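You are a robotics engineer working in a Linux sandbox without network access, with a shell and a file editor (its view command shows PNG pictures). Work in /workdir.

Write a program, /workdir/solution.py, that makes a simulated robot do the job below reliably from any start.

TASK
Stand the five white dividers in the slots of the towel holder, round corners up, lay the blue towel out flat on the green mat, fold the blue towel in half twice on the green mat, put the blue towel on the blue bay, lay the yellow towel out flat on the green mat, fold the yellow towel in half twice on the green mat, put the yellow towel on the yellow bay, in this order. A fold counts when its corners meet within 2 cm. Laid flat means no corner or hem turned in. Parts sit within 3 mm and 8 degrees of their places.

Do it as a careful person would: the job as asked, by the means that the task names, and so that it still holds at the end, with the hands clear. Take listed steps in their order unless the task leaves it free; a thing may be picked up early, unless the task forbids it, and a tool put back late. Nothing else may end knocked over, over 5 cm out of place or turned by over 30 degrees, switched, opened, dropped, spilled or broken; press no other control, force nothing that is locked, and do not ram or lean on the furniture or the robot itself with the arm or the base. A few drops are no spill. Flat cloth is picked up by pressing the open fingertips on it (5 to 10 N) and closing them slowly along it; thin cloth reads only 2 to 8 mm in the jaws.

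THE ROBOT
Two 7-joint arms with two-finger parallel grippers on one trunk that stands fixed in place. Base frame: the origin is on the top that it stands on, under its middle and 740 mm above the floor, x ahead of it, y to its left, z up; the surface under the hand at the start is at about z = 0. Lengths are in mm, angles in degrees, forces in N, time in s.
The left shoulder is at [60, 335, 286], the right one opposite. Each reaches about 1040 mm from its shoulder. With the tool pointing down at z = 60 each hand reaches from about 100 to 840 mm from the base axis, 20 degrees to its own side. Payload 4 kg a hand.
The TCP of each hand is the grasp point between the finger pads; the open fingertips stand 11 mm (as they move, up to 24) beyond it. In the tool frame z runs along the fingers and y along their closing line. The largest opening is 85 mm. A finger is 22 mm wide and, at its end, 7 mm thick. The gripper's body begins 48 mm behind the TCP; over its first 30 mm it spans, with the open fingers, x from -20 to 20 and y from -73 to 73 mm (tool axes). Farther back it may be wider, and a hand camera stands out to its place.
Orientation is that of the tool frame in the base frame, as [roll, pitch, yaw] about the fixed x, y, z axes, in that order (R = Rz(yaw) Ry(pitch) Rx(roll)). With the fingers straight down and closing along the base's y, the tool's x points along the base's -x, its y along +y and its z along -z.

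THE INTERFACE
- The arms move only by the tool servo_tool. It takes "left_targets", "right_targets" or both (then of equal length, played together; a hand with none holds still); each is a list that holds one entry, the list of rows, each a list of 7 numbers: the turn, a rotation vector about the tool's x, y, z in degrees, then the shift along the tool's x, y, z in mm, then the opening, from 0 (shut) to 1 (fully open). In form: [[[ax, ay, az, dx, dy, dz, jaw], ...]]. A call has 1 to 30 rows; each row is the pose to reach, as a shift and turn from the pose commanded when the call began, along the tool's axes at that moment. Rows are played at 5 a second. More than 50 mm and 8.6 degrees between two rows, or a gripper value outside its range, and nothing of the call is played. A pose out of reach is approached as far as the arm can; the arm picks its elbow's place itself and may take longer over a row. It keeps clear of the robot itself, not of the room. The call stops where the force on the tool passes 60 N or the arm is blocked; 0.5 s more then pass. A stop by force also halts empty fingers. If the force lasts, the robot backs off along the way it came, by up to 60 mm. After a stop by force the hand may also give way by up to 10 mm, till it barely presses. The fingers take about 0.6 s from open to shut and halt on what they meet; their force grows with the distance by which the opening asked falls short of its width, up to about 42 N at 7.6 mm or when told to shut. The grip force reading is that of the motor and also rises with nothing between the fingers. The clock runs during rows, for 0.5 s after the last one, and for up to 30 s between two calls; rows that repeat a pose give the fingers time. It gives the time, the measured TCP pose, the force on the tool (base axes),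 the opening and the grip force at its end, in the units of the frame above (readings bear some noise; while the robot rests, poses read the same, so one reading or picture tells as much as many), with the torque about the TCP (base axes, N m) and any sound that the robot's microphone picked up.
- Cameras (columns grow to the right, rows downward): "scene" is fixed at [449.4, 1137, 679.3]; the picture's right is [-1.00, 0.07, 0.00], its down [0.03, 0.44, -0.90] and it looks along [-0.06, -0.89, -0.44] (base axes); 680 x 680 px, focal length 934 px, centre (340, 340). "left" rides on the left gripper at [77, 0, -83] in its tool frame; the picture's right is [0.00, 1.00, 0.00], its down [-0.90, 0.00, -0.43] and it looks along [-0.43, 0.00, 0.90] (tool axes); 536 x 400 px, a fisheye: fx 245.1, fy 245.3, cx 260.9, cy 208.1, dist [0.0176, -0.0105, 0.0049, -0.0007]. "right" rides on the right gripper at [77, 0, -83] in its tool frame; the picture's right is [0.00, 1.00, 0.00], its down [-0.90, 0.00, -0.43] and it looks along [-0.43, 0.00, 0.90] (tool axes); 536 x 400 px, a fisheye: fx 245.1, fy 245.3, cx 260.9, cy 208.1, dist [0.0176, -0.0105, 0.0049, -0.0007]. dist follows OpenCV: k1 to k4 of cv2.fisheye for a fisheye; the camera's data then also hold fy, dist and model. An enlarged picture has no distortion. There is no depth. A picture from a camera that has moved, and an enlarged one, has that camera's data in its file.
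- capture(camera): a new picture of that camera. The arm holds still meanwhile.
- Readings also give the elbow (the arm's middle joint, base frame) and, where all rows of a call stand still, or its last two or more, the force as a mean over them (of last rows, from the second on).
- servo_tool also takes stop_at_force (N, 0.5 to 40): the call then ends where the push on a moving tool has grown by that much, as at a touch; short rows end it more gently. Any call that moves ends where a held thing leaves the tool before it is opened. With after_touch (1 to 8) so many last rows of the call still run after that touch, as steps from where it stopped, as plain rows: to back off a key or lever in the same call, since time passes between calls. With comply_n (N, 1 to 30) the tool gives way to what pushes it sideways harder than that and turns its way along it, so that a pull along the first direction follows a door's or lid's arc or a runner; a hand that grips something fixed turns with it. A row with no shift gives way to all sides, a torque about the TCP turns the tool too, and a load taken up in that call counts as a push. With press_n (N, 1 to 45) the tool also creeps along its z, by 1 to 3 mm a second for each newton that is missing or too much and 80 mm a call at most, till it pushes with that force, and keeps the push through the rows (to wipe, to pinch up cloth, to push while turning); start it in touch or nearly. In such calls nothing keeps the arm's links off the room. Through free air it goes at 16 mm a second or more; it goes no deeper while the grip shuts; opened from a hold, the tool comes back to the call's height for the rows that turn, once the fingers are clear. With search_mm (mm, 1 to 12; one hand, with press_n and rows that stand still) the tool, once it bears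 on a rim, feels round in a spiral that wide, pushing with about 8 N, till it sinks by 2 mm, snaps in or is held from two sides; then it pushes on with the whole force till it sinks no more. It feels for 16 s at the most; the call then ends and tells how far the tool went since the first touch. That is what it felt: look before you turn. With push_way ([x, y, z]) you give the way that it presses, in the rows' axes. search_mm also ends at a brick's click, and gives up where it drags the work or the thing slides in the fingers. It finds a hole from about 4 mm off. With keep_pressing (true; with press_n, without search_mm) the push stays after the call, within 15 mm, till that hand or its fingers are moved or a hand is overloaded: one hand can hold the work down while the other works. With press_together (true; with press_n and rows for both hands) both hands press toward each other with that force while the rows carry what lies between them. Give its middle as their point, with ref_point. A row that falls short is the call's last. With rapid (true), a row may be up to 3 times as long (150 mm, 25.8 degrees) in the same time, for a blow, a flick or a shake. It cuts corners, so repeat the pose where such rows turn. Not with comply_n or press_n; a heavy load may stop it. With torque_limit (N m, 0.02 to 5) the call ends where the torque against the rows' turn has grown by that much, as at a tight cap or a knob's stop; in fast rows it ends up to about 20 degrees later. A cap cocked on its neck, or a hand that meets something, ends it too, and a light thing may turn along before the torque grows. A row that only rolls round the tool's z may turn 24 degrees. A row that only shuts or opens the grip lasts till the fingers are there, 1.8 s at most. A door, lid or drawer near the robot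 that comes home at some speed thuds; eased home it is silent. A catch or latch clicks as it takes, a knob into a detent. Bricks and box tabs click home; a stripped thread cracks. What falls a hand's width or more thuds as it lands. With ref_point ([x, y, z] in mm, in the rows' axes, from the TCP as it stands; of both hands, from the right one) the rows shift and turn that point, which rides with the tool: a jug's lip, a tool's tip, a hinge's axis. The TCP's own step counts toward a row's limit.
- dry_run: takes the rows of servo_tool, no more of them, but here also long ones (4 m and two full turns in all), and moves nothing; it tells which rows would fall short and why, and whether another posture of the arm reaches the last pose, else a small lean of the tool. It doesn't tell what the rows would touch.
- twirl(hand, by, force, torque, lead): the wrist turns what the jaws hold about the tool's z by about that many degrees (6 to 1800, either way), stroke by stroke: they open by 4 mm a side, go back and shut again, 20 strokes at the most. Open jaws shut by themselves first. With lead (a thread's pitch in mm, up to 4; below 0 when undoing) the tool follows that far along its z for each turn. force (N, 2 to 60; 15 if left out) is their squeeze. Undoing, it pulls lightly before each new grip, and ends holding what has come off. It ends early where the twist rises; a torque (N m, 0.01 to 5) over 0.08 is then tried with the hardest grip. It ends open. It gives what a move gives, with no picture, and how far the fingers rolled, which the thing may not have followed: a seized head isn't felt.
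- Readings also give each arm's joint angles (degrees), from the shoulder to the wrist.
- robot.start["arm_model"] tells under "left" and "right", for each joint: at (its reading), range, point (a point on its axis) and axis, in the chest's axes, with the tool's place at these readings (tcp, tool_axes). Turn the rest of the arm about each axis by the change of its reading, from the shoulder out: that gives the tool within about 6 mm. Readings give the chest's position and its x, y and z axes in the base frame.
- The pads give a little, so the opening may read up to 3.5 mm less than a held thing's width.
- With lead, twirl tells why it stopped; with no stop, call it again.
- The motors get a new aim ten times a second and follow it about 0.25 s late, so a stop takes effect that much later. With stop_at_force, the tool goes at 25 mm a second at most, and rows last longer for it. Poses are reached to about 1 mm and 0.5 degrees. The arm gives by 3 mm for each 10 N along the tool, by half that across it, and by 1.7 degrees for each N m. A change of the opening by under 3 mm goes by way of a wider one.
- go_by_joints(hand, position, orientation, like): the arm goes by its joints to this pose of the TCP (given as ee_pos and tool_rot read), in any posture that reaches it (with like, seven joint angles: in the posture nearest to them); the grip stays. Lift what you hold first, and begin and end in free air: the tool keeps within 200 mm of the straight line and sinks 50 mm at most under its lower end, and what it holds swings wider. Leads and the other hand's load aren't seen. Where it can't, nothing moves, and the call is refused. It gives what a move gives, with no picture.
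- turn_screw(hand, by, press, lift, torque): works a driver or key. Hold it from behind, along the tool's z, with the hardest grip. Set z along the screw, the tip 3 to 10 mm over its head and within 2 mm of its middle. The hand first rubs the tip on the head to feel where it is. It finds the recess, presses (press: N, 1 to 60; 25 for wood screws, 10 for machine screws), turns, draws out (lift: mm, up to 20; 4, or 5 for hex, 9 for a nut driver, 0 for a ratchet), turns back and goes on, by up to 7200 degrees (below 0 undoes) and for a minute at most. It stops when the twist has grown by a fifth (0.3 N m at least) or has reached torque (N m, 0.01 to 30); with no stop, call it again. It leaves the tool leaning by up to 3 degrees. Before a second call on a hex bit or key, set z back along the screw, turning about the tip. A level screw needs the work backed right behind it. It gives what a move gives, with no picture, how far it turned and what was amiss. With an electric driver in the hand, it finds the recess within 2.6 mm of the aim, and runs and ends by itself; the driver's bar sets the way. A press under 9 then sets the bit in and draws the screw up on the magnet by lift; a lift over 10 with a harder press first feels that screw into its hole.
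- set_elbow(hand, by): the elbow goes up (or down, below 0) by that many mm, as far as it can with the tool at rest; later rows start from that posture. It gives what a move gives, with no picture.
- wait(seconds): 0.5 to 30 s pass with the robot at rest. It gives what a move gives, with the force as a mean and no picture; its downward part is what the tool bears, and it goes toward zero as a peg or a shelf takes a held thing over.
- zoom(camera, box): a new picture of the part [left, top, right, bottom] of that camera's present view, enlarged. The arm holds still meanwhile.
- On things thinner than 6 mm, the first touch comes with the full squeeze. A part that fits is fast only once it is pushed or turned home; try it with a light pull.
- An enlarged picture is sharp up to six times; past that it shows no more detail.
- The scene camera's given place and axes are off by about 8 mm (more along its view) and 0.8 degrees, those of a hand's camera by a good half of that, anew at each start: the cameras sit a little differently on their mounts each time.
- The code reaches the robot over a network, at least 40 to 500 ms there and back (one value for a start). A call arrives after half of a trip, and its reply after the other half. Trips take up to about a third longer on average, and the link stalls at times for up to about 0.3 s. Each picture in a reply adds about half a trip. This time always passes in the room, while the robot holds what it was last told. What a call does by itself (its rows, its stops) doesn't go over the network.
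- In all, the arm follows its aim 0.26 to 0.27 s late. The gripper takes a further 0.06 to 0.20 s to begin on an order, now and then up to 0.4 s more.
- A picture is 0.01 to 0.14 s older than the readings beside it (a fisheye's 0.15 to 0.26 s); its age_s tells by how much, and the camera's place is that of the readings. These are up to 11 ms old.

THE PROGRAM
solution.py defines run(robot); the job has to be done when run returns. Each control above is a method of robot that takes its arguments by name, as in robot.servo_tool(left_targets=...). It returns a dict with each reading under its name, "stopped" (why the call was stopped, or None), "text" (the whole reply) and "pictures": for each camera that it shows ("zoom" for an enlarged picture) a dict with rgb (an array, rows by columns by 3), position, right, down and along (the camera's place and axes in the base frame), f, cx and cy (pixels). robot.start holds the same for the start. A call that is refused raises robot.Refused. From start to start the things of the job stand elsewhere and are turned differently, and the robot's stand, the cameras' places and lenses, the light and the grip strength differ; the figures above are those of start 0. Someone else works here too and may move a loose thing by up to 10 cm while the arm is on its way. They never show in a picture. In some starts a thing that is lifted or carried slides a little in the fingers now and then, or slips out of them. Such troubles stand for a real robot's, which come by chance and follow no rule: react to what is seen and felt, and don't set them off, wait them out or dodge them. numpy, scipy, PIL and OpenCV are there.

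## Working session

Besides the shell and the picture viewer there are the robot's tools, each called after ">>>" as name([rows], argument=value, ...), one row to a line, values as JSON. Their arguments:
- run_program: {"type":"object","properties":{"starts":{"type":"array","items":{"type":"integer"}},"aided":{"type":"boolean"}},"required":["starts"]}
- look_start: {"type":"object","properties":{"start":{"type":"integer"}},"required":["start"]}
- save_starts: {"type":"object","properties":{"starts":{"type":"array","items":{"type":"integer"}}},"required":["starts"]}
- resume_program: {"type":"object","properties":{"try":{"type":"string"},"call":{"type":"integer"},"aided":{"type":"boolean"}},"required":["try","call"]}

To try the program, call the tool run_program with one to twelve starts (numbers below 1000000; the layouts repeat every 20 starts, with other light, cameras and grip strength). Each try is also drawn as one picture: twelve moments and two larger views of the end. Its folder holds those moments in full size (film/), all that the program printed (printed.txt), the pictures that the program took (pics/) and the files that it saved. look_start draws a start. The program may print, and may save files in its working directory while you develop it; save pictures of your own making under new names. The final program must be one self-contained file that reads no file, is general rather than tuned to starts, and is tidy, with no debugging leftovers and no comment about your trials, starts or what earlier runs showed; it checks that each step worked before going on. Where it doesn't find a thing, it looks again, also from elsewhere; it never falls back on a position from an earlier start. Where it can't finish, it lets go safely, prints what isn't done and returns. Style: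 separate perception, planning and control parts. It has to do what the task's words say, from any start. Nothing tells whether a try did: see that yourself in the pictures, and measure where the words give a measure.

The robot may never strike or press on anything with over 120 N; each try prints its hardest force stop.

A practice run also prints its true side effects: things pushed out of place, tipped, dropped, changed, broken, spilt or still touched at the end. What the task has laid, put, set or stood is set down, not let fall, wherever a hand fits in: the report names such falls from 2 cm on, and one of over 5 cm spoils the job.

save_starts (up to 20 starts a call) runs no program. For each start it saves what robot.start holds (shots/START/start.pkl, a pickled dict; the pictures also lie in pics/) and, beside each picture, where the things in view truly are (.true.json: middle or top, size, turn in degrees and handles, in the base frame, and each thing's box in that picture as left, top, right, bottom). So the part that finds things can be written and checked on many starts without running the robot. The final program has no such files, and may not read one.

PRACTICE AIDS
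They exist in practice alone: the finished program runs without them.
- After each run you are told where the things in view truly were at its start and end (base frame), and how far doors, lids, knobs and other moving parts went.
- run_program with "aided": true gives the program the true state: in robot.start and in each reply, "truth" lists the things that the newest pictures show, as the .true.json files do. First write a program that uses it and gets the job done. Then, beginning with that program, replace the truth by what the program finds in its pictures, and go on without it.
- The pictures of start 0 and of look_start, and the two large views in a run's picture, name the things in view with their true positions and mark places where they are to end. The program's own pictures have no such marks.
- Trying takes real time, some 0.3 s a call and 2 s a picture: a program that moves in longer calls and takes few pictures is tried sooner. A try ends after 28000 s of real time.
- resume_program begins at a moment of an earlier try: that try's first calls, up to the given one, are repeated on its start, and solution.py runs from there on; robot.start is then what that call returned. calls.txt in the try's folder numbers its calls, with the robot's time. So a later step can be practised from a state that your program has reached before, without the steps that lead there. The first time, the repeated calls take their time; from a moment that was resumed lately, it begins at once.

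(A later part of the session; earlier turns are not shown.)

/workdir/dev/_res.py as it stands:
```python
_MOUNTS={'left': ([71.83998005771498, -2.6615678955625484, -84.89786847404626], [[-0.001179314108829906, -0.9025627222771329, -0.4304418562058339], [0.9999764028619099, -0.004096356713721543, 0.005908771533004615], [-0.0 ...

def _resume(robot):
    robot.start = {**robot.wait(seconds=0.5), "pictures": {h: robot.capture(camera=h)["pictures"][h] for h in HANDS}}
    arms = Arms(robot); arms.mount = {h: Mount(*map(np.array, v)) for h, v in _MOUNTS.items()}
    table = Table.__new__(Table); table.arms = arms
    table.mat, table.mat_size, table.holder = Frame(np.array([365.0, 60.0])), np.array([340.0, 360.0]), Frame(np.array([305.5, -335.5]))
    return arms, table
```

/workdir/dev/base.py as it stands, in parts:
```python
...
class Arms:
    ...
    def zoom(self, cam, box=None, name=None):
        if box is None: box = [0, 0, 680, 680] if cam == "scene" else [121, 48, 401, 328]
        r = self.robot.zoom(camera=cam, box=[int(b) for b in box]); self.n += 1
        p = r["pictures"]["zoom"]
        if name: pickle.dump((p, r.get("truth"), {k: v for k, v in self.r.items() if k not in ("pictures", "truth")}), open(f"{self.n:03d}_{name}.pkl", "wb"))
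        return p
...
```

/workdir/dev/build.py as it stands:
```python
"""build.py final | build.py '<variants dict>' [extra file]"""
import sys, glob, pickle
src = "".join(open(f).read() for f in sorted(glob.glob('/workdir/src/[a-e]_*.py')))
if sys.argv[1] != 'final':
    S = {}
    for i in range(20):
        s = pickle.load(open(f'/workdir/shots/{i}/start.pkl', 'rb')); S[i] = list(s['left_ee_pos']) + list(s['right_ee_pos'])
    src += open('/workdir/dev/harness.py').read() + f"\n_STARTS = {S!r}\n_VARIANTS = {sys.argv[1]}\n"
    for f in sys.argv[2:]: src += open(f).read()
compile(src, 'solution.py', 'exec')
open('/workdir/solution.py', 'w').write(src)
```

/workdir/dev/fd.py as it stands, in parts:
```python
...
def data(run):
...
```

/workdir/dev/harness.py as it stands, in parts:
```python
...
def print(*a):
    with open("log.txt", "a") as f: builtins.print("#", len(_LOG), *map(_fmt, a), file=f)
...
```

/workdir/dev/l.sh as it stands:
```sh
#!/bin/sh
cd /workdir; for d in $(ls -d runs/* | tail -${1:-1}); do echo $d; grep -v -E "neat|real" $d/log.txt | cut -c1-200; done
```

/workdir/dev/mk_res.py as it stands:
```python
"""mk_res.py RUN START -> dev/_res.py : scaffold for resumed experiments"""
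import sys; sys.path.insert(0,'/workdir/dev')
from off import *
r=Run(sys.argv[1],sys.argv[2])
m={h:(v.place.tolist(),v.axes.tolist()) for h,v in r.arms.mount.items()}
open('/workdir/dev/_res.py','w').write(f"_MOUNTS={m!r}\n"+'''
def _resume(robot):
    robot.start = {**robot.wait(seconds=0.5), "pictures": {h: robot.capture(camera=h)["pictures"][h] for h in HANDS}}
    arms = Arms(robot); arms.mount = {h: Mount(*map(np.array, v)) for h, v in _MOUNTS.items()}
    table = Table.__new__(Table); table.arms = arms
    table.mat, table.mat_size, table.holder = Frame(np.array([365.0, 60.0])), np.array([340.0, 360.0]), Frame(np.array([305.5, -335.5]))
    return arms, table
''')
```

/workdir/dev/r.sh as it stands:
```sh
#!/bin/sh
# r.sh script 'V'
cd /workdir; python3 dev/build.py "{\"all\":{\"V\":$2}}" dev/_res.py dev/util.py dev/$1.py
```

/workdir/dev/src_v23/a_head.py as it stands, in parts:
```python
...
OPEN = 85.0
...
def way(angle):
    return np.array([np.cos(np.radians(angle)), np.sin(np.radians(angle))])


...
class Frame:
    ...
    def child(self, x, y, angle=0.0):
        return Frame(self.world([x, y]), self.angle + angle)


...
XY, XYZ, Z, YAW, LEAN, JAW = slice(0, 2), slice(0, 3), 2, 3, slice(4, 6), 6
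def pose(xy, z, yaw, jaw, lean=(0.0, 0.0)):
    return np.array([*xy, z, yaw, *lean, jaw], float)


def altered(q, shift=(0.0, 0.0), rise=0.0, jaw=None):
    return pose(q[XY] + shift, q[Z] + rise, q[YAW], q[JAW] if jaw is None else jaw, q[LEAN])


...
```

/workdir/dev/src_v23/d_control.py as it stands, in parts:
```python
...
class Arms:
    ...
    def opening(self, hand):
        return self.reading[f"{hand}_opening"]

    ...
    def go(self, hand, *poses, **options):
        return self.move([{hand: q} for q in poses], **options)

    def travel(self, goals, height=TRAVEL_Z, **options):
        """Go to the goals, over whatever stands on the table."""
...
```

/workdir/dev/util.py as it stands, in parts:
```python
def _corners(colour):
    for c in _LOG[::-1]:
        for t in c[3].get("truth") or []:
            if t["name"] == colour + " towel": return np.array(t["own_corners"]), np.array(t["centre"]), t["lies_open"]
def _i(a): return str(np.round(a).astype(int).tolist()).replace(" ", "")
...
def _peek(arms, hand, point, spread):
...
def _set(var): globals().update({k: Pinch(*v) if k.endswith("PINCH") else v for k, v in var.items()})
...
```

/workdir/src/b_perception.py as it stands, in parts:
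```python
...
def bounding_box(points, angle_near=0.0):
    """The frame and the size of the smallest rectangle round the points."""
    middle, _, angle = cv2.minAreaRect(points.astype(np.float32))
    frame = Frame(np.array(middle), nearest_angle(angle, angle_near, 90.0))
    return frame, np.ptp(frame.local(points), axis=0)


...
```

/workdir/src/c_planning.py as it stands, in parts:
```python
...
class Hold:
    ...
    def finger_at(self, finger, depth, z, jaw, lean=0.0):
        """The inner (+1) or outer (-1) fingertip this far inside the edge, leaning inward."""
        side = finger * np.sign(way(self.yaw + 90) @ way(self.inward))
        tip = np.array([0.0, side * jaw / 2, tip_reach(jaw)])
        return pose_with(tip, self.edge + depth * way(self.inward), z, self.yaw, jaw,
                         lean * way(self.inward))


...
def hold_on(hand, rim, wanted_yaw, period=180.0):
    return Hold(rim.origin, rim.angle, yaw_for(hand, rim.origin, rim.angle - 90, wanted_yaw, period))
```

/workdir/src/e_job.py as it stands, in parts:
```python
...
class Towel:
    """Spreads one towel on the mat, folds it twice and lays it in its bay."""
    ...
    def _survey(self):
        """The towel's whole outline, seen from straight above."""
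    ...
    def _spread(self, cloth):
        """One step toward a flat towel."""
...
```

>>> run_program(starts=[0,1,3,4,6,7,8,12,13,14,15,16], aided=true)

```text
start 0: the program ran to its end; ended at 582 s after 212 calls; force stops 0; side effects: none; picture: runs/050_start0/film.png
truly, at the start (base frame, mm): white divider middle [599.0, -442.0, 44.0], turned 18.0 degrees; white divider middle [586.0, -402.0, 44.0], turned 18.0 degrees; white divider middle [573.0, -362.0, 44.0], turned 18.0 degrees; white divider middle [560.0, -322.0, 44.0], turned 18.0 degrees; white divider middle [547.0, -282.0, 44.0], turned 18.0 degrees; blue towel middle [281.0, 348.0, 23.0], its own corners [[221.0, 386.0, 3.0], [297.0, 330.0, 4.0], [364.0, 234.0, 12.0], [226.0, 411.0, 38.0]], 27% lying open; green mat top [365.0, 60.0, 0.0], turned -90.0 degrees; blue bay top [305.0, -237.0, 12.0], turned -90.0 degrees; yellow towel middle [481.0, 348.0, 23.0], its own corners [[421.0, 386.0, 3.0], [497.0, 330.0, 4.0], [566.0, 236.0, 12.0], [426.0, 409.0, 37.0]], 27% lying open; yellow bay top [305.0, -433.0, 12.0], turned -90.0 degrees; divider stand middle [573.0, -362.0, 9.0], turned 18.0 degrees; wooden towel holder middle [315.0, -335.0, 13.0], turned -90.0 degrees
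truly, at the end (base frame, mm): white divider middle [599.0, -442.0, 44.0], turned 18.0 degrees; white divider middle [586.0, -402.0, 44.0], turned 18.0 degrees; white divider middle [573.0, -362.0, 44.0], turned 18.0 degrees; white divider middle [560.0, -322.0, 44.0], turned 18.0 degrees; white divider middle [547.0, -282.0, 44.0], turned 18.0 degrees; blue towel middle [301.0, -227.0, 26.0], its own corners [[221.0, -178.0, 15.0], [234.0, -173.0, 32.0], [229.0, -174.0, 26.0], [225.0, -177.0, 20.0]], 26% lying open; green mat top [365.0, 60.0, 0.0], turned -90.0 degrees; blue bay top [305.0, -237.0, 12.0], turned -90.0 degrees; yellow towel middle [300.0, -424.0, 24.0], its own corners [[215.0, -384.0, 15.0], [229.0, -375.0, 32.0], [227.0, -368.0, 26.0], [225.0, -365.0, 20.0]], 28% lying open; yellow bay top [305.0, -432.0, 12.0], turned -90.0 degrees; divider stand middle [573.0, -362.0, 9.0], turned 18.0 degrees; wooden towel holder middle [315.0, -335.0, 13.0], turned -90.0 degrees

start 1: the program ran to its end; ended at 603 s after 213 calls; force stops 0; side effects: none; picture: runs/050_start1/film.png
truly, at the start (base frame, mm): white divider middle [578.0, -422.0, 44.0], turned -9.0 degrees; white divider middle [584.0, -380.0, 44.0], turned -9.0 degrees; white divider middle [591.0, -339.0, 44.0], turned -9.0 degrees; white divider middle [598.0, -297.0, 44.0], turned -9.0 degrees; white divider middle [605.0, -256.0, 44.0], turned -9.0 degrees; blue towel middle [281.0, 348.0, 23.0], its own corners [[221.0, 386.0, 3.0], [297.0, 330.0, 4.0], [364.0, 234.0, 12.0], [226.0, 411.0, 38.0]], 27% lying open; green mat top [365.0, 60.0, 0.0], turned -90.0 degrees; blue bay top [305.0, -237.0, 12.0], turned -90.0 degrees; yellow towel middle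 [481.0, 348.0, 23.0], its own corners [[421.0, 386.0, 3.0], [497.0, 330.0, 4.0], [566.0, 236.0, 12.0], [426.0, 409.0, 37.0]], 27% lying open; yellow bay top [305.0, -433.0, 12.0], turned -90.0 degrees; wooden towel holder middle [315.0, -335.0, 13.0], turned -90.0 degrees; divider stand middle [591.0, -339.0, 9.0], turned -9.0 degrees
truly, at the end (base frame, mm): white divider middle [578.0, -422.0, 44.0], turned -9.0 degrees; white divider middle [584.0, -380.0, 44.0], turned -9.0 degrees; white divider middle [591.0, -339.0, 44.0], turned -9.0 degrees; white divider middle [598.0, -297.0, 44.0], turned -9.0 degrees; white divider middle [605.0, -256.0, 44.0], turned -9.0 degrees; blue towel middle [300.0, -227.0, 26.0], its own corners [[232.0, -172.0, 15.0], [227.0, -183.0, 32.0], [224.0, -177.0, 26.0], [224.0, -169.0, 21.0]], 26% lying open; green mat top [365.0, 60.0, 0.0], turned -90.0 degrees; blue bay top [305.0, -237.0, 12.0], turned -90.0 degrees; yellow towel middle [292.0, -426.0, 24.0], its own corners [[221.0, -364.0, 20.0], [217.0, -372.0, 15.0], [224.0, -376.0, 39.0], [229.0, -357.0, 21.0]], 27% lying open; yellow bay top [305.0, -432.0, 12.0], turned -90.0 degrees; divider stand middle [591.0, -339.0, 9.0], turned -9.0 degrees; wooden towel holder middle [315.0, -335.0, 13.0], turned -90.0 degrees

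start 3: the program ran to its end; ended at 788 s after 285 calls; force stops 0; side effects: none; picture: runs/050_start3/film.png
truly, at the start (base frame, mm): white divider middle [599.0, -400.0, 44.0], turned -1.0 degrees; white divider middle [600.0, -358.0, 44.0], turned -1.0 degrees; white divider middle [600.0, -316.0, 44.0], turned -1.0 degrees; white divider middle [601.0, -274.0, 44.0], turned -1.0 degrees; white divider middle [602.0, -232.0, 44.0], turned -1.0 degrees; blue towel middle [281.0, 348.0, 23.0], its own corners [[221.0, 386.0, 3.0], [297.0, 330.0, 4.0], [364.0, 234.0, 12.0], [226.0, 411.0, 38.0]], 27% lying open; green mat top [365.0, 60.0, 0.0], turned -90.0 degrees; blue bay top [305.0, -237.0, 12.0], turned -90.0 degrees; yellow towel middle [481.0, 348.0, 23.0], its own corners [[421.0, 386.0, 3.0], [497.0, 330.0, 4.0], [566.0, 236.0, 12.0], [426.0, 409.0, 37.0]], 27% lying open; yellow bay top [305.0, -433.0, 12.0], turned -90.0 degrees; divider stand middle [600.0, -316.0, 9.0], turned -1.0 degrees; wooden towel holder middle [315.0, -335.0, 13.0], turned -90.0 degrees
truly, at the end (base frame, mm): white divider middle [599.0, -400.0, 44.0], turned -1.0 degrees; white divider middle [600.0, -358.0, 44.0], turned -1.0 degrees; white divider middle [600.0, -316.0, 44.0], turned -1.0 degrees; white divider middle [601.0, -274.0, 44.0], turned -1.0 degrees; white divider middle [602.0, -232.0, 44.0], turned -1.0 degrees; blue towel middle [308.0, -233.0, 24.0], its own corners [[219.0, -199.0, 15.0], [238.0, -193.0, 34.0], [237.0, -173.0, 26.0], [228.0, -181.0, 19.0]], 28% lying open; green mat top [365.0, 60.0, 0.0], turned -90.0 degrees; blue bay top [305.0, -237.0, 12.0], turned -90.0 degrees; yellow towel middle [303.0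, -422.0, 24.0], its own corners [[226.0, -366.0, 19.0], [223.0, -375.0, 15.0], [233.0, -374.0, 37.0], [231.0, -360.0, 25.0]], 27% lying open; yellow bay top [305.0, -432.0, 12.0], turned -90.0 degrees; wooden towel holder middle [315.0, -335.0, 13.0], turned -90.0 degrees; divider stand middle [600.0, -316.0, 9.0], turned -1.0 degrees

start 4: the program ran to its end; ended at 591 s after 211 calls; force stops 0; side effects: none; picture: runs/050_start4/film.png
truly, at the start (base frame, mm): white divider middle [559.0, -425.0, 44.0], turned 7.0 degrees; white divider middle [554.0, -383.0, 44.0], turned 7.0 degrees; white divider middle [548.0, -342.0, 44.0], turned 7.0 degrees; white divider middle [543.0, -300.0, 44.0], turned 7.0 degrees; white divider middle [538.0, -258.0, 44.0], turned 7.0 degrees; blue towel middle [281.0, 348.0, 23.0], its own corners [[221.0, 386.0, 3.0], [297.0, 330.0, 4.0], [364.0, 234.0, 12.0], [226.0, 411.0, 38.0]], 27% lying open; green mat top [365.0, 60.0, 0.0], turned -90.0 degrees; blue bay top [305.0, -237.0, 12.0], turned -90.0 degrees; yellow towel middle [481.0, 348.0, 23.0], its own corners [[421.0, 386.0, 3.0], [497.0, 330.0, 4.0], [566.0, 236.0, 12.0], [426.0, 409.0, 37.0]], 27% lying open; yellow bay top [305.0, -433.0, 12.0], turned -90.0 degrees; divider stand middle [548.0, -342.0, 9.0], turned 7.0 degrees; wooden towel holder middle [315.0, -335.0, 13.0], turned -90.0 degrees
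truly, at the end (base frame, mm): white divider middle [559.0, -425.0, 44.0], turned 7.0 degrees; white divider middle [554.0, -383.0, 44.0], turned 7.0 degrees; white divider middle [548.0, -342.0, 44.0], turned 7.0 degrees; white divider middle [543.0, -300.0, 44.0], turned 7.0 degrees; white divider middle [538.0, -258.0, 44.0], turned 7.0 degrees; blue towel middle [305.0, -229.0, 24.0], its own corners [[222.0, -184.0, 21.0], [223.0, -181.0, 15.0], [232.0, -191.0, 39.0], [230.0, -173.0, 23.0]], 27% lying open; green mat top [365.0, 60.0, 0.0], turned -90.0 degrees; blue bay top [305.0, -237.0, 12.0], turned -90.0 degrees; yellow towel middle [308.0, -424.0, 25.0], its own corners [[226.0, -377.0, 21.0], [229.0, -380.0, 15.0], [233.0, -384.0, 36.0], [233.0, -367.0, 27.0]], 27% lying open; yellow bay top [305.0, -432.0, 12.0], turned -90.0 degrees; divider stand middle [548.0, -342.0, 9.0], turned 7.0 degrees; wooden towel holder middle [315.0, -335.0, 13.0], turned -90.0 degrees

start 6: the program ran to its end; ended at 542 s after 211 calls; force stops 0; side effects: none; picture: runs/050_start6/film.png
truly, at the start (base frame, mm): white divider middle [557.0, -441.0, 44.0], turned -6.0 degrees; white divider middle [561.0, -399.0, 44.0], turned -6.0 degrees; white divider middle [566.0, -358.0, 44.0], turned -6.0 degrees; white divider middle [570.0, -316.0, 44.0], turned -6.0 degrees; white divider middle [575.0, -274.0, 44.0], turned -6.0 degrees; blue towel middle [281.0, 348.0, 23.0], its own corners [[221.0, 386.0, 3.0], [297.0, 330.0, 4.0], [364.0, 234.0, 12.0], [226.0, 411.0, 38.0]], 27% lying open; green mat top [365.0, 60.0, 0.0], turned -90.0 degrees; blue bay top [305.0, -237.0, 12.0], turned -90.0 degrees; yellow towel middle [481.0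, 348.0, 23.0], its own corners [[421.0, 386.0, 3.0], [497.0, 330.0, 4.0], [566.0, 236.0, 12.0], [426.0, 409.0, 37.0]], 27% lying open; yellow bay top [305.0, -433.0, 12.0], turned -90.0 degrees; wooden towel holder middle [315.0, -335.0, 13.0], turned -90.0 degrees; divider stand middle [566.0, -358.0, 9.0], turned -6.0 degrees
truly, at the end (base frame, mm): white divider middle [557.0, -441.0, 44.0], turned -6.0 degrees; white divider middle [561.0, -399.0, 44.0], turned -6.0 degrees; white divider middle [566.0, -358.0, 44.0], turned -6.0 degrees; white divider middle [570.0, -316.0, 44.0], turned -6.0 degrees; white divider middle [575.0, -274.0, 44.0], turned -6.0 degrees; blue towel middle [303.0, -229.0, 24.0], its own corners [[246.0, -164.0, 20.0], [224.0, -174.0, 18.0], [233.0, -176.0, 37.0], [235.0, -166.0, 23.0]], 28% lying open; green mat top [365.0, 60.0, 0.0], turned -90.0 degrees; blue bay top [305.0, -237.0, 12.0], turned -90.0 degrees; yellow towel middle [294.0, -419.0, 26.0], its own corners [[230.0, -372.0, 21.0], [229.0, -361.0, 16.0], [209.0, -379.0, 34.0], [236.0, -353.0, 31.0]], 28% lying open; yellow bay top [305.0, -432.0, 12.0], turned -90.0 degrees; divider stand middle [566.0, -358.0, 9.0], turned -6.0 degrees; wooden towel holder middle [315.0, -335.0, 13.0], turned -90.0 degrees

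start 7: the program ran to its end; ended at 624 s after 225 calls; force stops 0; side effects: none; picture: runs/050_start7/film.png
truly, at the start (base frame, mm): white divider middle [558.0, -388.0, 44.0], turned -11.0 degrees; white divider middle [566.0, -346.0, 44.0], turned -11.0 degrees; white divider middle [574.0, -305.0, 44.0], turned -11.0 degrees; white divider middle [582.0, -264.0, 44.0], turned -11.0 degrees; white divider middle [590.0, -223.0, 44.0], turned -11.0 degrees; blue towel middle [281.0, 348.0, 23.0], its own corners [[221.0, 386.0, 3.0], [297.0, 330.0, 4.0], [364.0, 234.0, 12.0], [226.0, 411.0, 38.0]], 27% lying open; green mat top [365.0, 60.0, 0.0], turned -90.0 degrees; blue bay top [305.0, -237.0, 12.0], turned -90.0 degrees; yellow towel middle [481.0, 348.0, 23.0], its own corners [[421.0, 386.0, 3.0], [497.0, 330.0, 4.0], [566.0, 236.0, 12.0], [426.0, 409.0, 37.0]], 27% lying open; yellow bay top [305.0, -433.0, 12.0], turned -90.0 degrees; divider stand middle [574.0, -305.0, 9.0], turned -11.0 degrees; wooden towel holder middle [315.0, -335.0, 13.0], turned -90.0 degrees
truly, at the end (base frame, mm): white divider middle [558.0, -388.0, 44.0], turned -11.0 degrees; white divider middle [566.0, -346.0, 44.0], turned -11.0 degrees; white divider middle [574.0, -305.0, 44.0], turned -11.0 degrees; white divider middle [582.0, -264.0, 44.0], turned -11.0 degrees; white divider middle [590.0, -223.0, 44.0], turned -11.0 degrees; blue towel middle [299.0, -233.0, 24.0], its own corners [[223.0, -181.0, 19.0], [218.0, -189.0, 15.0], [229.0, -189.0, 42.0], [231.0, -166.0, 16.0]], 28% lying open; green mat top [365.0, 60.0, 0.0], turned -90.0 degrees; blue bay top [305.0, -238.0, 12.0], turned -90.0 degrees; yellow towel middle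 [308.0, -429.0, 24.0], its own corners [[228.0, -420.0, 15.0], [229.0, -395.0, 31.0], [228.0, -369.0, 21.0], [225.0, -370.0, 15.0]], 29% lying open; yellow bay top [305.0, -433.0, 12.0], turned -90.0 degrees; divider stand middle [574.0, -305.0, 9.0], turned -11.0 degrees; wooden towel holder middle [315.0, -335.0, 13.0], turned -90.0 degrees

start 8: the program ran to its end; ended at 563 s after 211 calls; force stops 0; side effects: none; picture: runs/050_start8/film.png
truly, at the start (base frame, mm): white divider middle [612.0, -402.0, 44.0], turned 11.0 degrees; white divider middle [604.0, -361.0, 44.0], turned 11.0 degrees; white divider middle [596.0, -320.0, 44.0], turned 11.0 degrees; white divider middle [588.0, -279.0, 44.0], turned 11.0 degrees; white divider middle [580.0, -238.0, 44.0], turned 11.0 degrees; blue towel middle [281.0, 348.0, 23.0], its own corners [[221.0, 386.0, 3.0], [297.0, 330.0, 4.0], [364.0, 234.0, 12.0], [226.0, 411.0, 38.0]], 27% lying open; green mat top [365.0, 60.0, 0.0], turned -90.0 degrees; blue bay top [305.0, -237.0, 12.0], turned -90.0 degrees; yellow towel middle [481.0, 348.0, 23.0], its own corners [[421.0, 386.0, 3.0], [497.0, 330.0, 4.0], [566.0, 236.0, 12.0], [426.0, 409.0, 37.0]], 27% lying open; yellow bay top [305.0, -433.0, 12.0], turned -90.0 degrees; divider stand middle [596.0, -320.0, 9.0], turned 11.0 degrees; wooden towel holder middle [315.0, -335.0, 13.0], turned -90.0 degrees
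truly, at the end (base frame, mm): white divider middle [612.0, -402.0, 44.0], turned 11.0 degrees; white divider middle [604.0, -361.0, 44.0], turned 11.0 degrees; white divider middle [596.0, -320.0, 44.0], turned 11.0 degrees; white divider middle [588.0, -279.0, 44.0], turned 11.0 degrees; white divider middle [580.0, -238.0, 44.0], turned 11.0 degrees; blue towel middle [316.0, -222.0, 26.0], its own corners [[247.0, -162.0, 31.0], [227.0, -160.0, 18.0], [238.0, -184.0, 34.0], [253.0, -185.0, 27.0]], 28% lying open; green mat top [365.0, 60.0, 0.0], turned -90.0 degrees; blue bay top [305.0, -237.0, 12.0], turned -90.0 degrees; yellow towel middle [299.0, -427.0, 24.0], its own corners [[216.0, -381.0, 21.0], [220.0, -382.0, 16.0], [233.0, -371.0, 40.0], [238.0, -357.0, 18.0]], 29% lying open; yellow bay top [305.0, -432.0, 12.0], turned -90.0 degrees; wooden towel holder middle [315.0, -335.0, 13.0], turned -90.0 degrees; divider stand middle [596.0, -320.0, 9.0], turned 11.0 degrees

start 12: the program ran to its end; ended at 569 s after 212 calls; force stops 0; side effects: none; picture: runs/050_start12/film.png
truly, at the start (base frame, mm): white divider middle [632.0, -395.0, 44.0], turned 26.0 degrees; white divider middle [613.0, -358.0, 44.0], turned 26.0 degrees; white divider middle [594.0, -320.0, 44.0], turned 26.0 degrees; white divider middle [576.0, -283.0, 44.0], turned 26.0 degrees; white divider middle [557.0, -245.0, 44.0], turned 26.0 degrees; blue towel middle [281.0, 348.0, 23.0], its own corners [[221.0, 386.0, 3.0], [297.0, 330.0, 4.0], [364.0, 234.0, 12.0], [226.0, 411.0, 38.0]], 27% lying open; green mat top [365.0, 60.0, 0.0], turned -90.0 degrees; blue bay top [305.0, -237.0, 12.0], turned -90.0 degrees; yellow towel middle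 [481.0, 348.0, 23.0], its own corners [[421.0, 386.0, 3.0], [497.0, 330.0, 4.0], [566.0, 236.0, 12.0], [426.0, 409.0, 37.0]], 27% lying open; yellow bay top [305.0, -433.0, 12.0], turned -90.0 degrees; divider stand middle [594.0, -320.0, 9.0], turned 26.0 degrees; wooden towel holder middle [315.0, -335.0, 13.0], turned -90.0 degrees
truly, at the end (base frame, mm): white divider middle [632.0, -395.0, 44.0], turned 26.0 degrees; white divider middle [613.0, -358.0, 44.0], turned 26.0 degrees; white divider middle [594.0, -320.0, 44.0], turned 26.0 degrees; white divider middle [576.0, -283.0, 44.0], turned 26.0 degrees; white divider middle [557.0, -245.0, 44.0], turned 26.0 degrees; blue towel middle [298.0, -231.0, 24.0], its own corners [[236.0, -162.0, 20.0], [227.0, -170.0, 17.0], [228.0, -198.0, 40.0], [227.0, -166.0, 22.0]], 28% lying open; green mat top [365.0, 60.0, 0.0], turned -90.0 degrees; blue bay top [305.0, -237.0, 12.0], turned -90.0 degrees; yellow towel middle [299.0, -425.0, 24.0], its own corners [[226.0, -368.0, 19.0], [222.0, -375.0, 15.0], [230.0, -378.0, 38.0], [231.0, -360.0, 30.0]], 28% lying open; yellow bay top [305.0, -432.0, 12.0], turned -90.0 degrees; wooden towel holder middle [315.0, -335.0, 13.0], turned -90.0 degrees; divider stand middle [594.0, -320.0, 9.0], turned 26.0 degrees

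start 13: the program ran to its end; ended at 616 s after 211 calls; force stops 0; side effects: none; picture: runs/050_start13/film.png
truly, at the start (base frame, mm): white divider middle [625.0, -400.0, 44.0], turned 14.0 degrees; white divider middle [615.0, -359.0, 44.0], turned 14.0 degrees; white divider middle [604.0, -319.0, 44.0], turned 14.0 degrees; white divider middle [594.0, -278.0, 44.0], turned 14.0 degrees; white divider middle [583.0, -237.0, 44.0], turned 14.0 degrees; blue towel middle [281.0, 348.0, 23.0], its own corners [[221.0, 386.0, 3.0], [297.0, 330.0, 4.0], [364.0, 234.0, 12.0], [226.0, 411.0, 38.0]], 27% lying open; green mat top [365.0, 60.0, 0.0], turned -90.0 degrees; blue bay top [305.0, -237.0, 12.0], turned -90.0 degrees; yellow towel middle [481.0, 348.0, 23.0], its own corners [[421.0, 386.0, 3.0], [497.0, 330.0, 4.0], [566.0, 236.0, 12.0], [426.0, 409.0, 37.0]], 27% lying open; yellow bay top [305.0, -433.0, 12.0], turned -90.0 degrees; divider stand middle [604.0, -319.0, 9.0], turned 14.0 degrees; wooden towel holder middle [315.0, -335.0, 13.0], turned -90.0 degrees
truly, at the end (base frame, mm): white divider middle [625.0, -400.0, 44.0], turned 14.0 degrees; white divider middle [615.0, -359.0, 44.0], turned 14.0 degrees; white divider middle [604.0, -319.0, 44.0], turned 14.0 degrees; white divider middle [594.0, -278.0, 44.0], turned 14.0 degrees; white divider middle [583.0, -237.0, 44.0], turned 14.0 degrees; blue towel middle [307.0, -228.0, 25.0], its own corners [[226.0, -183.0, 15.0], [233.0, -187.0, 33.0], [230.0, -181.0, 27.0], [228.0, -169.0, 23.0]], 26% lying open; green mat top [365.0, 60.0, 0.0], turned -90.0 degrees; blue bay top [305.0, -237.0, 12.0], turned -90.0 degrees; yellow towel middle [304.0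, -423.0, 24.0], its own corners [[234.0, -361.0, 19.0], [228.0, -373.0, 15.0], [232.0, -373.0, 36.0], [234.0, -358.0, 24.0]], 28% lying open; yellow bay top [305.0, -432.0, 12.0], turned -90.0 degrees; wooden towel holder middle [315.0, -335.0, 13.0], turned -90.0 degrees; divider stand middle [604.0, -319.0, 9.0], turned 14.0 degrees

start 14: the program ran to its end; ended at 541 s after 211 calls; force stops 0; side effects: none; picture: runs/050_start14/film.png
truly, at the start (base frame, mm): white divider middle [545.0, -398.0, 44.0], turned -6.0 degrees; white divider middle [549.0, -357.0, 44.0], turned -6.0 degrees; white divider middle [553.0, -315.0, 44.0], turned -6.0 degrees; white divider middle [557.0, -273.0, 44.0], turned -6.0 degrees; white divider middle [561.0, -231.0, 44.0], turned -6.0 degrees; blue towel middle [281.0, 348.0, 23.0], its own corners [[221.0, 386.0, 3.0], [297.0, 330.0, 4.0], [364.0, 234.0, 12.0], [226.0, 411.0, 38.0]], 27% lying open; green mat top [365.0, 60.0, 0.0], turned -90.0 degrees; blue bay top [305.0, -237.0, 12.0], turned -90.0 degrees; yellow towel middle [481.0, 348.0, 23.0], its own corners [[421.0, 386.0, 3.0], [497.0, 330.0, 4.0], [566.0, 236.0, 12.0], [426.0, 409.0, 37.0]], 27% lying open; yellow bay top [305.0, -433.0, 12.0], turned -90.0 degrees; divider stand middle [553.0, -315.0, 9.0], turned -6.0 degrees; wooden towel holder middle [315.0, -335.0, 13.0], turned -90.0 degrees
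truly, at the end (base frame, mm): white divider middle [545.0, -398.0, 44.0], turned -6.0 degrees; white divider middle [549.0, -357.0, 44.0], turned -6.0 degrees; white divider middle [553.0, -315.0, 44.0], turned -6.0 degrees; white divider middle [557.0, -273.0, 44.0], turned -6.0 degrees; white divider middle [561.0, -231.0, 44.0], turned -6.0 degrees; blue towel middle [305.0, -229.0, 25.0], its own corners [[220.0, -191.0, 23.0], [218.0, -186.0, 18.0], [231.0, -195.0, 39.0], [237.0, -178.0, 32.0]], 27% lying open; green mat top [365.0, 60.0, 0.0], turned -90.0 degrees; blue bay top [305.0, -237.0, 12.0], turned -90.0 degrees; yellow towel middle [300.0, -426.0, 24.0], its own corners [[215.0, -383.0, 21.0], [218.0, -381.0, 15.0], [226.0, -385.0, 37.0], [225.0, -367.0, 22.0]], 28% lying open; yellow bay top [305.0, -432.0, 12.0], turned -90.0 degrees; divider stand middle [553.0, -315.0, 9.0], turned -6.0 degrees; wooden towel holder middle [315.0, -335.0, 13.0], turned -90.0 degrees

start 15: the program ran to its end; ended at 631 s after 237 calls; force stops 0; side effects: none; picture: runs/050_start15/film.png
truly, at the start (base frame, mm): white divider middle [553.0, -442.0, 44.0], turned 3.0 degrees; white divider middle [551.0, -400.0, 44.0], turned 3.0 degrees; white divider middle [549.0, -359.0, 44.0], turned 3.0 degrees; white divider middle [548.0, -317.0, 44.0], turned 3.0 degrees; white divider middle [546.0, -275.0, 44.0], turned 3.0 degrees; blue towel middle [281.0, 348.0, 23.0], its own corners [[221.0, 386.0, 3.0], [297.0, 330.0, 4.0], [364.0, 234.0, 12.0], [226.0, 411.0, 38.0]], 27% lying open; green mat top [365.0, 60.0, 0.0], turned -90.0 degrees; blue bay top [305.0, -237.0, 12.0], turned -90.0 degrees; yellow towel middle [481.0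, 348.0, 23.0], its own corners [[421.0, 386.0, 3.0], [497.0, 330.0, 4.0], [566.0, 236.0, 12.0], [426.0, 409.0, 37.0]], 27% lying open; yellow bay top [305.0, -433.0, 12.0], turned -90.0 degrees; divider stand middle [549.0, -359.0, 9.0], turned 3.0 degrees; wooden towel holder middle [315.0, -335.0, 13.0], turned -90.0 degrees
truly, at the end (base frame, mm): white divider middle [553.0, -442.0, 44.0], turned 3.0 degrees; white divider middle [551.0, -400.0, 44.0], turned 3.0 degrees; white divider middle [549.0, -359.0, 44.0], turned 3.0 degrees; white divider middle [548.0, -317.0, 44.0], turned 3.0 degrees; white divider middle [546.0, -275.0, 44.0], turned 3.0 degrees; blue towel middle [303.0, -225.0, 26.0], its own corners [[229.0, -178.0, 15.0], [228.0, -186.0, 34.0], [227.0, -177.0, 26.0], [224.0, -172.0, 21.0]], 26% lying open; green mat top [365.0, 60.0, 0.0], turned -90.0 degrees; blue bay top [305.0, -238.0, 12.0], turned -90.0 degrees; yellow towel middle [304.0, -424.0, 25.0], its own corners [[225.0, -378.0, 19.0], [222.0, -384.0, 15.0], [227.0, -388.0, 38.0], [225.0, -371.0, 24.0]], 27% lying open; yellow bay top [305.0, -433.0, 12.0], turned -90.0 degrees; divider stand middle [549.0, -359.0, 9.0], turned 3.0 degrees; wooden towel holder middle [315.0, -335.0, 13.0], turned -90.0 degrees

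start 16: the program ran to its end; ended at 564 s after 212 calls; force stops 0; side effects: none; picture: runs/050_start16/film.png
truly, at the start (base frame, mm): white divider middle [588.0, -394.0, 44.0], turned 20.0 degrees; white divider middle [573.0, -355.0, 44.0], turned 20.0 degrees; white divider middle [559.0, -315.0, 44.0], turned 20.0 degrees; white divider middle [545.0, -276.0, 44.0], turned 20.0 degrees; white divider middle [530.0, -236.0, 44.0], turned 20.0 degrees; blue towel middle [281.0, 348.0, 23.0], its own corners [[221.0, 386.0, 3.0], [297.0, 330.0, 4.0], [364.0, 234.0, 12.0], [226.0, 411.0, 38.0]], 27% lying open; green mat top [365.0, 60.0, 0.0], turned -90.0 degrees; blue bay top [305.0, -237.0, 12.0], turned -90.0 degrees; yellow towel middle [481.0, 348.0, 23.0], its own corners [[421.0, 386.0, 3.0], [497.0, 330.0, 4.0], [566.0, 236.0, 12.0], [426.0, 409.0, 37.0]], 27% lying open; yellow bay top [305.0, -433.0, 12.0], turned -90.0 degrees; divider stand middle [559.0, -315.0, 9.0], turned 20.0 degrees; wooden towel holder middle [315.0, -335.0, 13.0], turned -90.0 degrees
truly, at the end (base frame, mm): white divider middle [588.0, -394.0, 44.0], turned 20.0 degrees; white divider middle [573.0, -355.0, 44.0], turned 20.0 degrees; white divider middle [559.0, -315.0, 44.0], turned 20.0 degrees; white divider middle [545.0, -276.0, 44.0], turned 20.0 degrees; white divider middle [530.0, -236.0, 44.0], turned 20.0 degrees; blue towel middle [305.0, -228.0, 25.0], its own corners [[221.0, -185.0, 15.0], [239.0, -178.0, 33.0], [236.0, -170.0, 26.0], [230.0, -166.0, 20.0]], 27% lying open; green mat top [365.0, 60.0, 0.0], turned -90.0 degrees; blue bay top [305.0, -237.0, 12.0], turned -90.0 degrees; yellow towel middle [307.0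, -425.0, 26.0], its own corners [[235.0, -370.0, 15.0], [239.0, -383.0, 33.0], [234.0, -372.0, 27.0], [230.0, -362.0, 22.0]], 26% lying open; yellow bay top [305.0, -432.0, 12.0], turned -90.0 degrees; divider stand middle [559.0, -315.0, 9.0], turned 20.0 degrees; wooden towel holder middle [315.0, -335.0, 13.0], turned -90.0 degrees
```

```bash
cd /workdir; python3 dev/fd.py -; grep -E "GAVE|CRASH|towel:" runs/050*/log.txt | cut -c1-150
```

```text
== {'SLOTS': (), 'ROUNDS': 10, 'STACK_BIAS': 35}
3b fl z15 | 2,-2 5,-7 | q16 w14.8 | 31 > -9,-18 -18,-26 -19,-6 (32)
3y fl z9 | -9,7 -16,-25 | q18
3y sfl z10 | 0,-5 2,-17 | q12 w16.8 | 17 > -3,-9 -8,-15 -10,-1 (17)
4b fl z14 | 3,0 1,-8 | q16 w15.8 | 17 > 1,3 -7,-8 -9,10 (18)
4y fl z14 | 6,-2 1,-16 | q14 w15.7 | 17 > 3,-3 -4,-13 -4,4 (17)
13b fl z14 | -2,-6 5,-12 | q7 w15.1 | 19 > -2,-14 -4,-2 -7,4 (19)
13y fl z14 | 1,-9 3,-17 | q12 w16.8 | 16 > -6,-12 -6,-15 -4,0 (16)
14b fl z13 | 3,2 -11,-10 | q23 w13.7 | 21 > -2,5 -19,-8 -13,9 (21)
14y fl z13 | 2,0 -2,-8 | q15 w14.4 | 18 > 3,2 -7,-14 -8,4 (19)
15b fl z15 | -3,-4 9,-17 | q7 w13.5 | 16 > 5,-6 2,-1 1,8 (15)
15y ffl z9 | 0,-2 -1,-7 | q14 w14.8 | 17 > -3,-6 -3,-13 -5,4 (17)
16b fl z14 | 0,-6 12,-16 | q9 w14.5 | 21 > -9,-19 -15,-15 -18,-7 (21)
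16y fl z12 | -3,-6 5,-13 | q18 w15.2 | 24 > 5,-8 1,2 -4,13 (23)
   half mean 0,-3 1,-13 sd 4,4 7,5
   quarter mean 1,-4 -3,-9 -1,0 sd 4,3 6,5 4,3
   bay0 mean -1,-7 -7,-11 -10,3 sd 5,7 6,7 6,6
   bay mean -1,-7 -7,-11 -8,4 sd 5,8 7,7 6,6
   at 0,9
== {'SLOTS': (), 'ROUNDS': 10}
0b fl z17 | -2,-4 6,-17 | q13 w12.5 | 14 > -4,-1 -8,-4 -13,-5 (14)
0y fl z9 | -2,-4 2,-16 | q8 w14.0 | 20 > -10,-19 -12,-16 -14,-9 (21)
1b fl z13 | -2,-7 2,-14 | q9 w14.2 | 17 > 8,-3 8,5 5,11 (14)
1y fl z12 | -3,-5 1,-16 | q15 w13.6 | 21 > -4,-8 -12,-15 -7,4 (20)
6b fl z9 | -10,-7 0,-20 | q13 w14.3 | 25 > -22,-10 -11,-8 -9,2 (24)
6y fl z15 | 0,-3 -1,-10 | q23 w14.7 | 37 > -1,11 -7,-8 20,18 (37)
7b fll z7 | 4,-2 -2,-9 | q19 w13.1 | 27 > -5,-8 -13,-23 -11,0 (26)
7y fl z10 | 0,-1 5,-11 | q14 w8.8 | 51 > 3,-50 0,-51 -1,-25 (51)
8b fl z9 | -5,3 -10,-31 | q16 w14.8 | 36 > -20,2 -26,25 -11,24 (36)
8y fl z13 | 8,1 -2,-9 | q25 w14.7 | 31 > 4,-1 -18,-25 -13,-11 (33)
12b fl z9 | -7,-6 1,-18 | q28 w13.1 | 37 > -9,-8 0,-4 -1,28 (37)
12y fl z10 | -1,-4 4,-14 | q12 w14.1 | 19 > -4,-7 -9,-15 -8,3 (18)
   half mean -2,-3 0,-15 sd 4,3 4,6
   quarter mean -1,-4 -4,-10 -2,-1 sd 5,3 4,9 3,7
   bay0 mean -5,-7 -9,-13 -10,1 sd 8,5 6,9 5,6
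   bay mean -6,-8 -8,-11 -8,1 sd 8,5 7,9 6,6
   at -4,8
```

```bash
cd /workdir && python3 dev/mk_res.py 050 13 && python3 - <<'E'
import sys; sys.path.insert(0,'dev'); from fd import *
for T in data(50):
    if T['id'] in('13b','12b','8b','6b','3b'): print(T['id'],T['n'],T['w_fold_again'],(T['quarter'][1:]-T['quarter'][0]).tolist(),T['quarter'][0])
E
cat > dev/x_closed.py <<'E'
def _custom_run(robot):
    _set(V)
    arms, table = _resume(robot)
    colour = "blue"
    towel = Towel(arms, table, colour); towel.place = np.array([445.0, 0.0]); towel.folds = 2
    cloth = towel._survey()
    order = np.argsort(_corners(colour)[0][:, 2])
    def report(*a):
        c = _corners(colour)[0][order]; print(*a, _i(c[0]), _i(c[1:] - c[0]), _spread(c))
    report("start")
    for wy, depth, lean, shut, bias in V["tests"]:
        hand = "left"
        box, size = bounding_box(cloth.points, wy)
        hold = hold_on(hand, box.child(-size[0] / 2, bias), 180.0 if wy == 270 else 90.0)
        path = [altered(hold.finger_at(1, depth, 25, max(jaw, 18), min(lean, np.degrees(np.arcsin(min(0.9, 0.85 * 24 / (max(jaw, 18) + 7)))))), jaw=jaw)
                for jaw in np.r_[[depth + 10] * 3, np.linspace(depth + 10, shut, 12), [shut] * 2]]
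        arms.travel({hand: altered(path[0], rise=40)}, height=100.0)
        arms.go(hand, *path[:2], step=12.0)
        arms.go(hand, *path, press_n=5.0)
        w = arms.opening(hand)
        snap = lambda: arms.robot.zoom(camera="scene", box=[250, 330, 470, 550]) if wy == 0 else _peek(arms, "right", arms.pose(hand)[XYZ] - [0, 20, 40], 25)
        if wy == 270:
            arms.go("right", pose([260, -60], 150, -345, OPEN, 12 * way(15)))
        snap()
        hang = size[0] - depth + 15
        at = lambda x, z, jaw=shut: hold.finger_at(1, x, z, jaw, lean)
        arms.go(hand, at(depth + 10, 55), at(hang - 10, hang), at(hang + 20, hang + 40), *[at(190, hang + 40)] * 3, step=15.0)
        snap()
        arms.go(hand, at(190, hang + 5), at(140, hang - 15), at(80, hang - 50), at(depth - 8, 24), step=10.0)
        snap()
        arms.go(hand, at(depth - 8, 33, 42), at(depth - 8, 33, 42), at(depth - 35, 36, 42), at(depth - 35, 70, 42), step=5.0)
        towel.place = box.origin
        cloth = towel._survey(); report(wy, depth, lean, shut, "w", w)
E
sh dev/r.sh x_closed '{"tests":[(270,45,35,16,0),(270,45,35,0,0),(0,45,35,14,0),(0,45,35,0,0)]}'
```

```text
3b {'flat': 95, 'half': 105, 'quarter': 114, 'bay': 132} [13.2] [[4.0, -2.0, 5.0], [-6.0, -15.0, 5.0], [-3.0, 1.0, 19.0]] [504. -73.   3.]
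6b {'flat': 92, 'half': 102, 'quarter': 110, 'bay': 128} [7.7] [[-11.0, -7.0, 2.0], [-1.0, -9.0, 4.0], [-3.0, -7.0, 17.0]] [512. -71.   7.]
8b {'flat': 92, 'half': 102, 'quarter': 111, 'bay': 129} [8.2] [[-7.0, -4.0, 5.0], [-12.0, 11.0, 6.0], [2.0, 4.0, 19.0]] [512. -79.   9.]
12b {'flat': 92, 'half': 102, 'quarter': 110, 'bay': 129} [8.2] [[-6.0, -6.0, 2.0], [-6.0, -11.0, 7.0], [-5.0, 17.0, 25.0]] [506. -77.   7.]
13b {'flat': 92, 'half': 102, 'quarter': 111, 'bay': 129} [8.9] [[0.0, -7.0, 6.0], [2.0, -1.0, 11.0], [-1.0, 0.0, 18.0]] [519. -73.   3.]
```

>>> resume_program(try="050_start13", call=111, aided=true)

```text
start 13: the program ran to its end; ended at 466 s after 66 calls; force stops 0; side effects: none; picture: runs/051_start13/film.png
truly, at the start (base frame, mm): white divider middle [625.0, -400.0, 44.0], turned 14.0 degrees; white divider middle [615.0, -359.0, 44.0], turned 14.0 degrees; white divider middle [604.0, -319.0, 44.0], turned 14.0 degrees; white divider middle [594.0, -278.0, 44.0], turned 14.0 degrees; white divider middle [583.0, -237.0, 44.0], turned 14.0 degrees; blue towel middle [281.0, 348.0, 23.0], its own corners [[221.0, 386.0, 3.0], [297.0, 330.0, 4.0], [364.0, 234.0, 12.0], [226.0, 411.0, 38.0]], 27% lying open; green mat top [365.0, 60.0, 0.0], turned -90.0 degrees; blue bay top [305.0, -237.0, 12.0], turned -90.0 degrees; yellow towel middle [481.0, 348.0, 23.0], its own corners [[421.0, 386.0, 3.0], [497.0, 330.0, 4.0], [566.0, 236.0, 12.0], [426.0, 409.0, 37.0]], 27% lying open; yellow bay top [305.0, -433.0, 12.0], turned -90.0 degrees; divider stand middle [604.0, -319.0, 9.0], turned 14.0 degrees; wooden towel holder middle [315.0, -335.0, 13.0], turned -90.0 degrees
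truly, at the end (base frame, mm): white divider middle [625.0, -400.0, 44.0], turned 14.0 degrees; white divider middle [615.0, -359.0, 44.0], turned 14.0 degrees; white divider middle [604.0, -319.0, 44.0], turned 14.0 degrees; white divider middle [594.0, -278.0, 44.0], turned 14.0 degrees; white divider middle [583.0, -237.0, 44.0], turned 14.0 degrees; blue towel middle [450.0, -9.0, 13.0], its own corners [[544.0, -61.0, 3.0], [505.0, -52.0, 22.0], [502.0, -67.0, 15.0], [509.0, -89.0, 11.0]], 32% lying open; green mat top [365.0, 60.0, 0.0], turned -90.0 degrees; blue bay top [305.0, -237.0, 12.0], turned -90.0 degrees; yellow towel middle [481.0, 348.0, 23.0], its own corners [[421.0, 386.0, 3.0], [497.0, 330.0, 4.0], [566.0, 236.0, 12.0], [426.0, 409.0, 37.0]], 27% lying open; yellow bay top [305.0, -433.0, 12.0], turned -90.0 degrees; wooden towel holder middle [315.0, -335.0, 13.0], turned -90.0 degrees; divider stand middle [604.0, -319.0, 9.0], turned 14.0 degrees
```

```bash
cd /workdir; sh dev/l.sh; python3 dev/v.py pics '051:13:_peek|_survey|^_custom_run$' 300 6 nomark
```

```text
runs/051_start13
# 0 variant 19 {'V': {'tests': [(270, 45, 35, 16, 0), (270, 45, 35, 0, 0), (0, 45, 35, 14, 0), (0, 45, 35, 0, 0)]}}
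# 6 start [519,-73,3] [[0,-7,6],[2,-1,11],[-1,0,18]] [7 18]
# 24 270 45 35 16 w 16.9 [521,-78,5] [[-10,-16,8],[-4,7,8],[-4,15,16]] [31 32]
# 42 270 45 35 0 w 13.7 [523,-84,5] [[-10,-12,8],[-5,17,9],[-4,33,17]] [45 46]
# 54 0 45 35 14 w 14.1 [545,-67,3] [[-35,-25,9],[-36,0,11],[-35,14,20]] [43 43]
# 66 0 45 35 0 w 10.4 [544,-61,3] [[-35,-28,8],[-42,-6,12],[-39,9,19]] [44 45]
18 tiles
```

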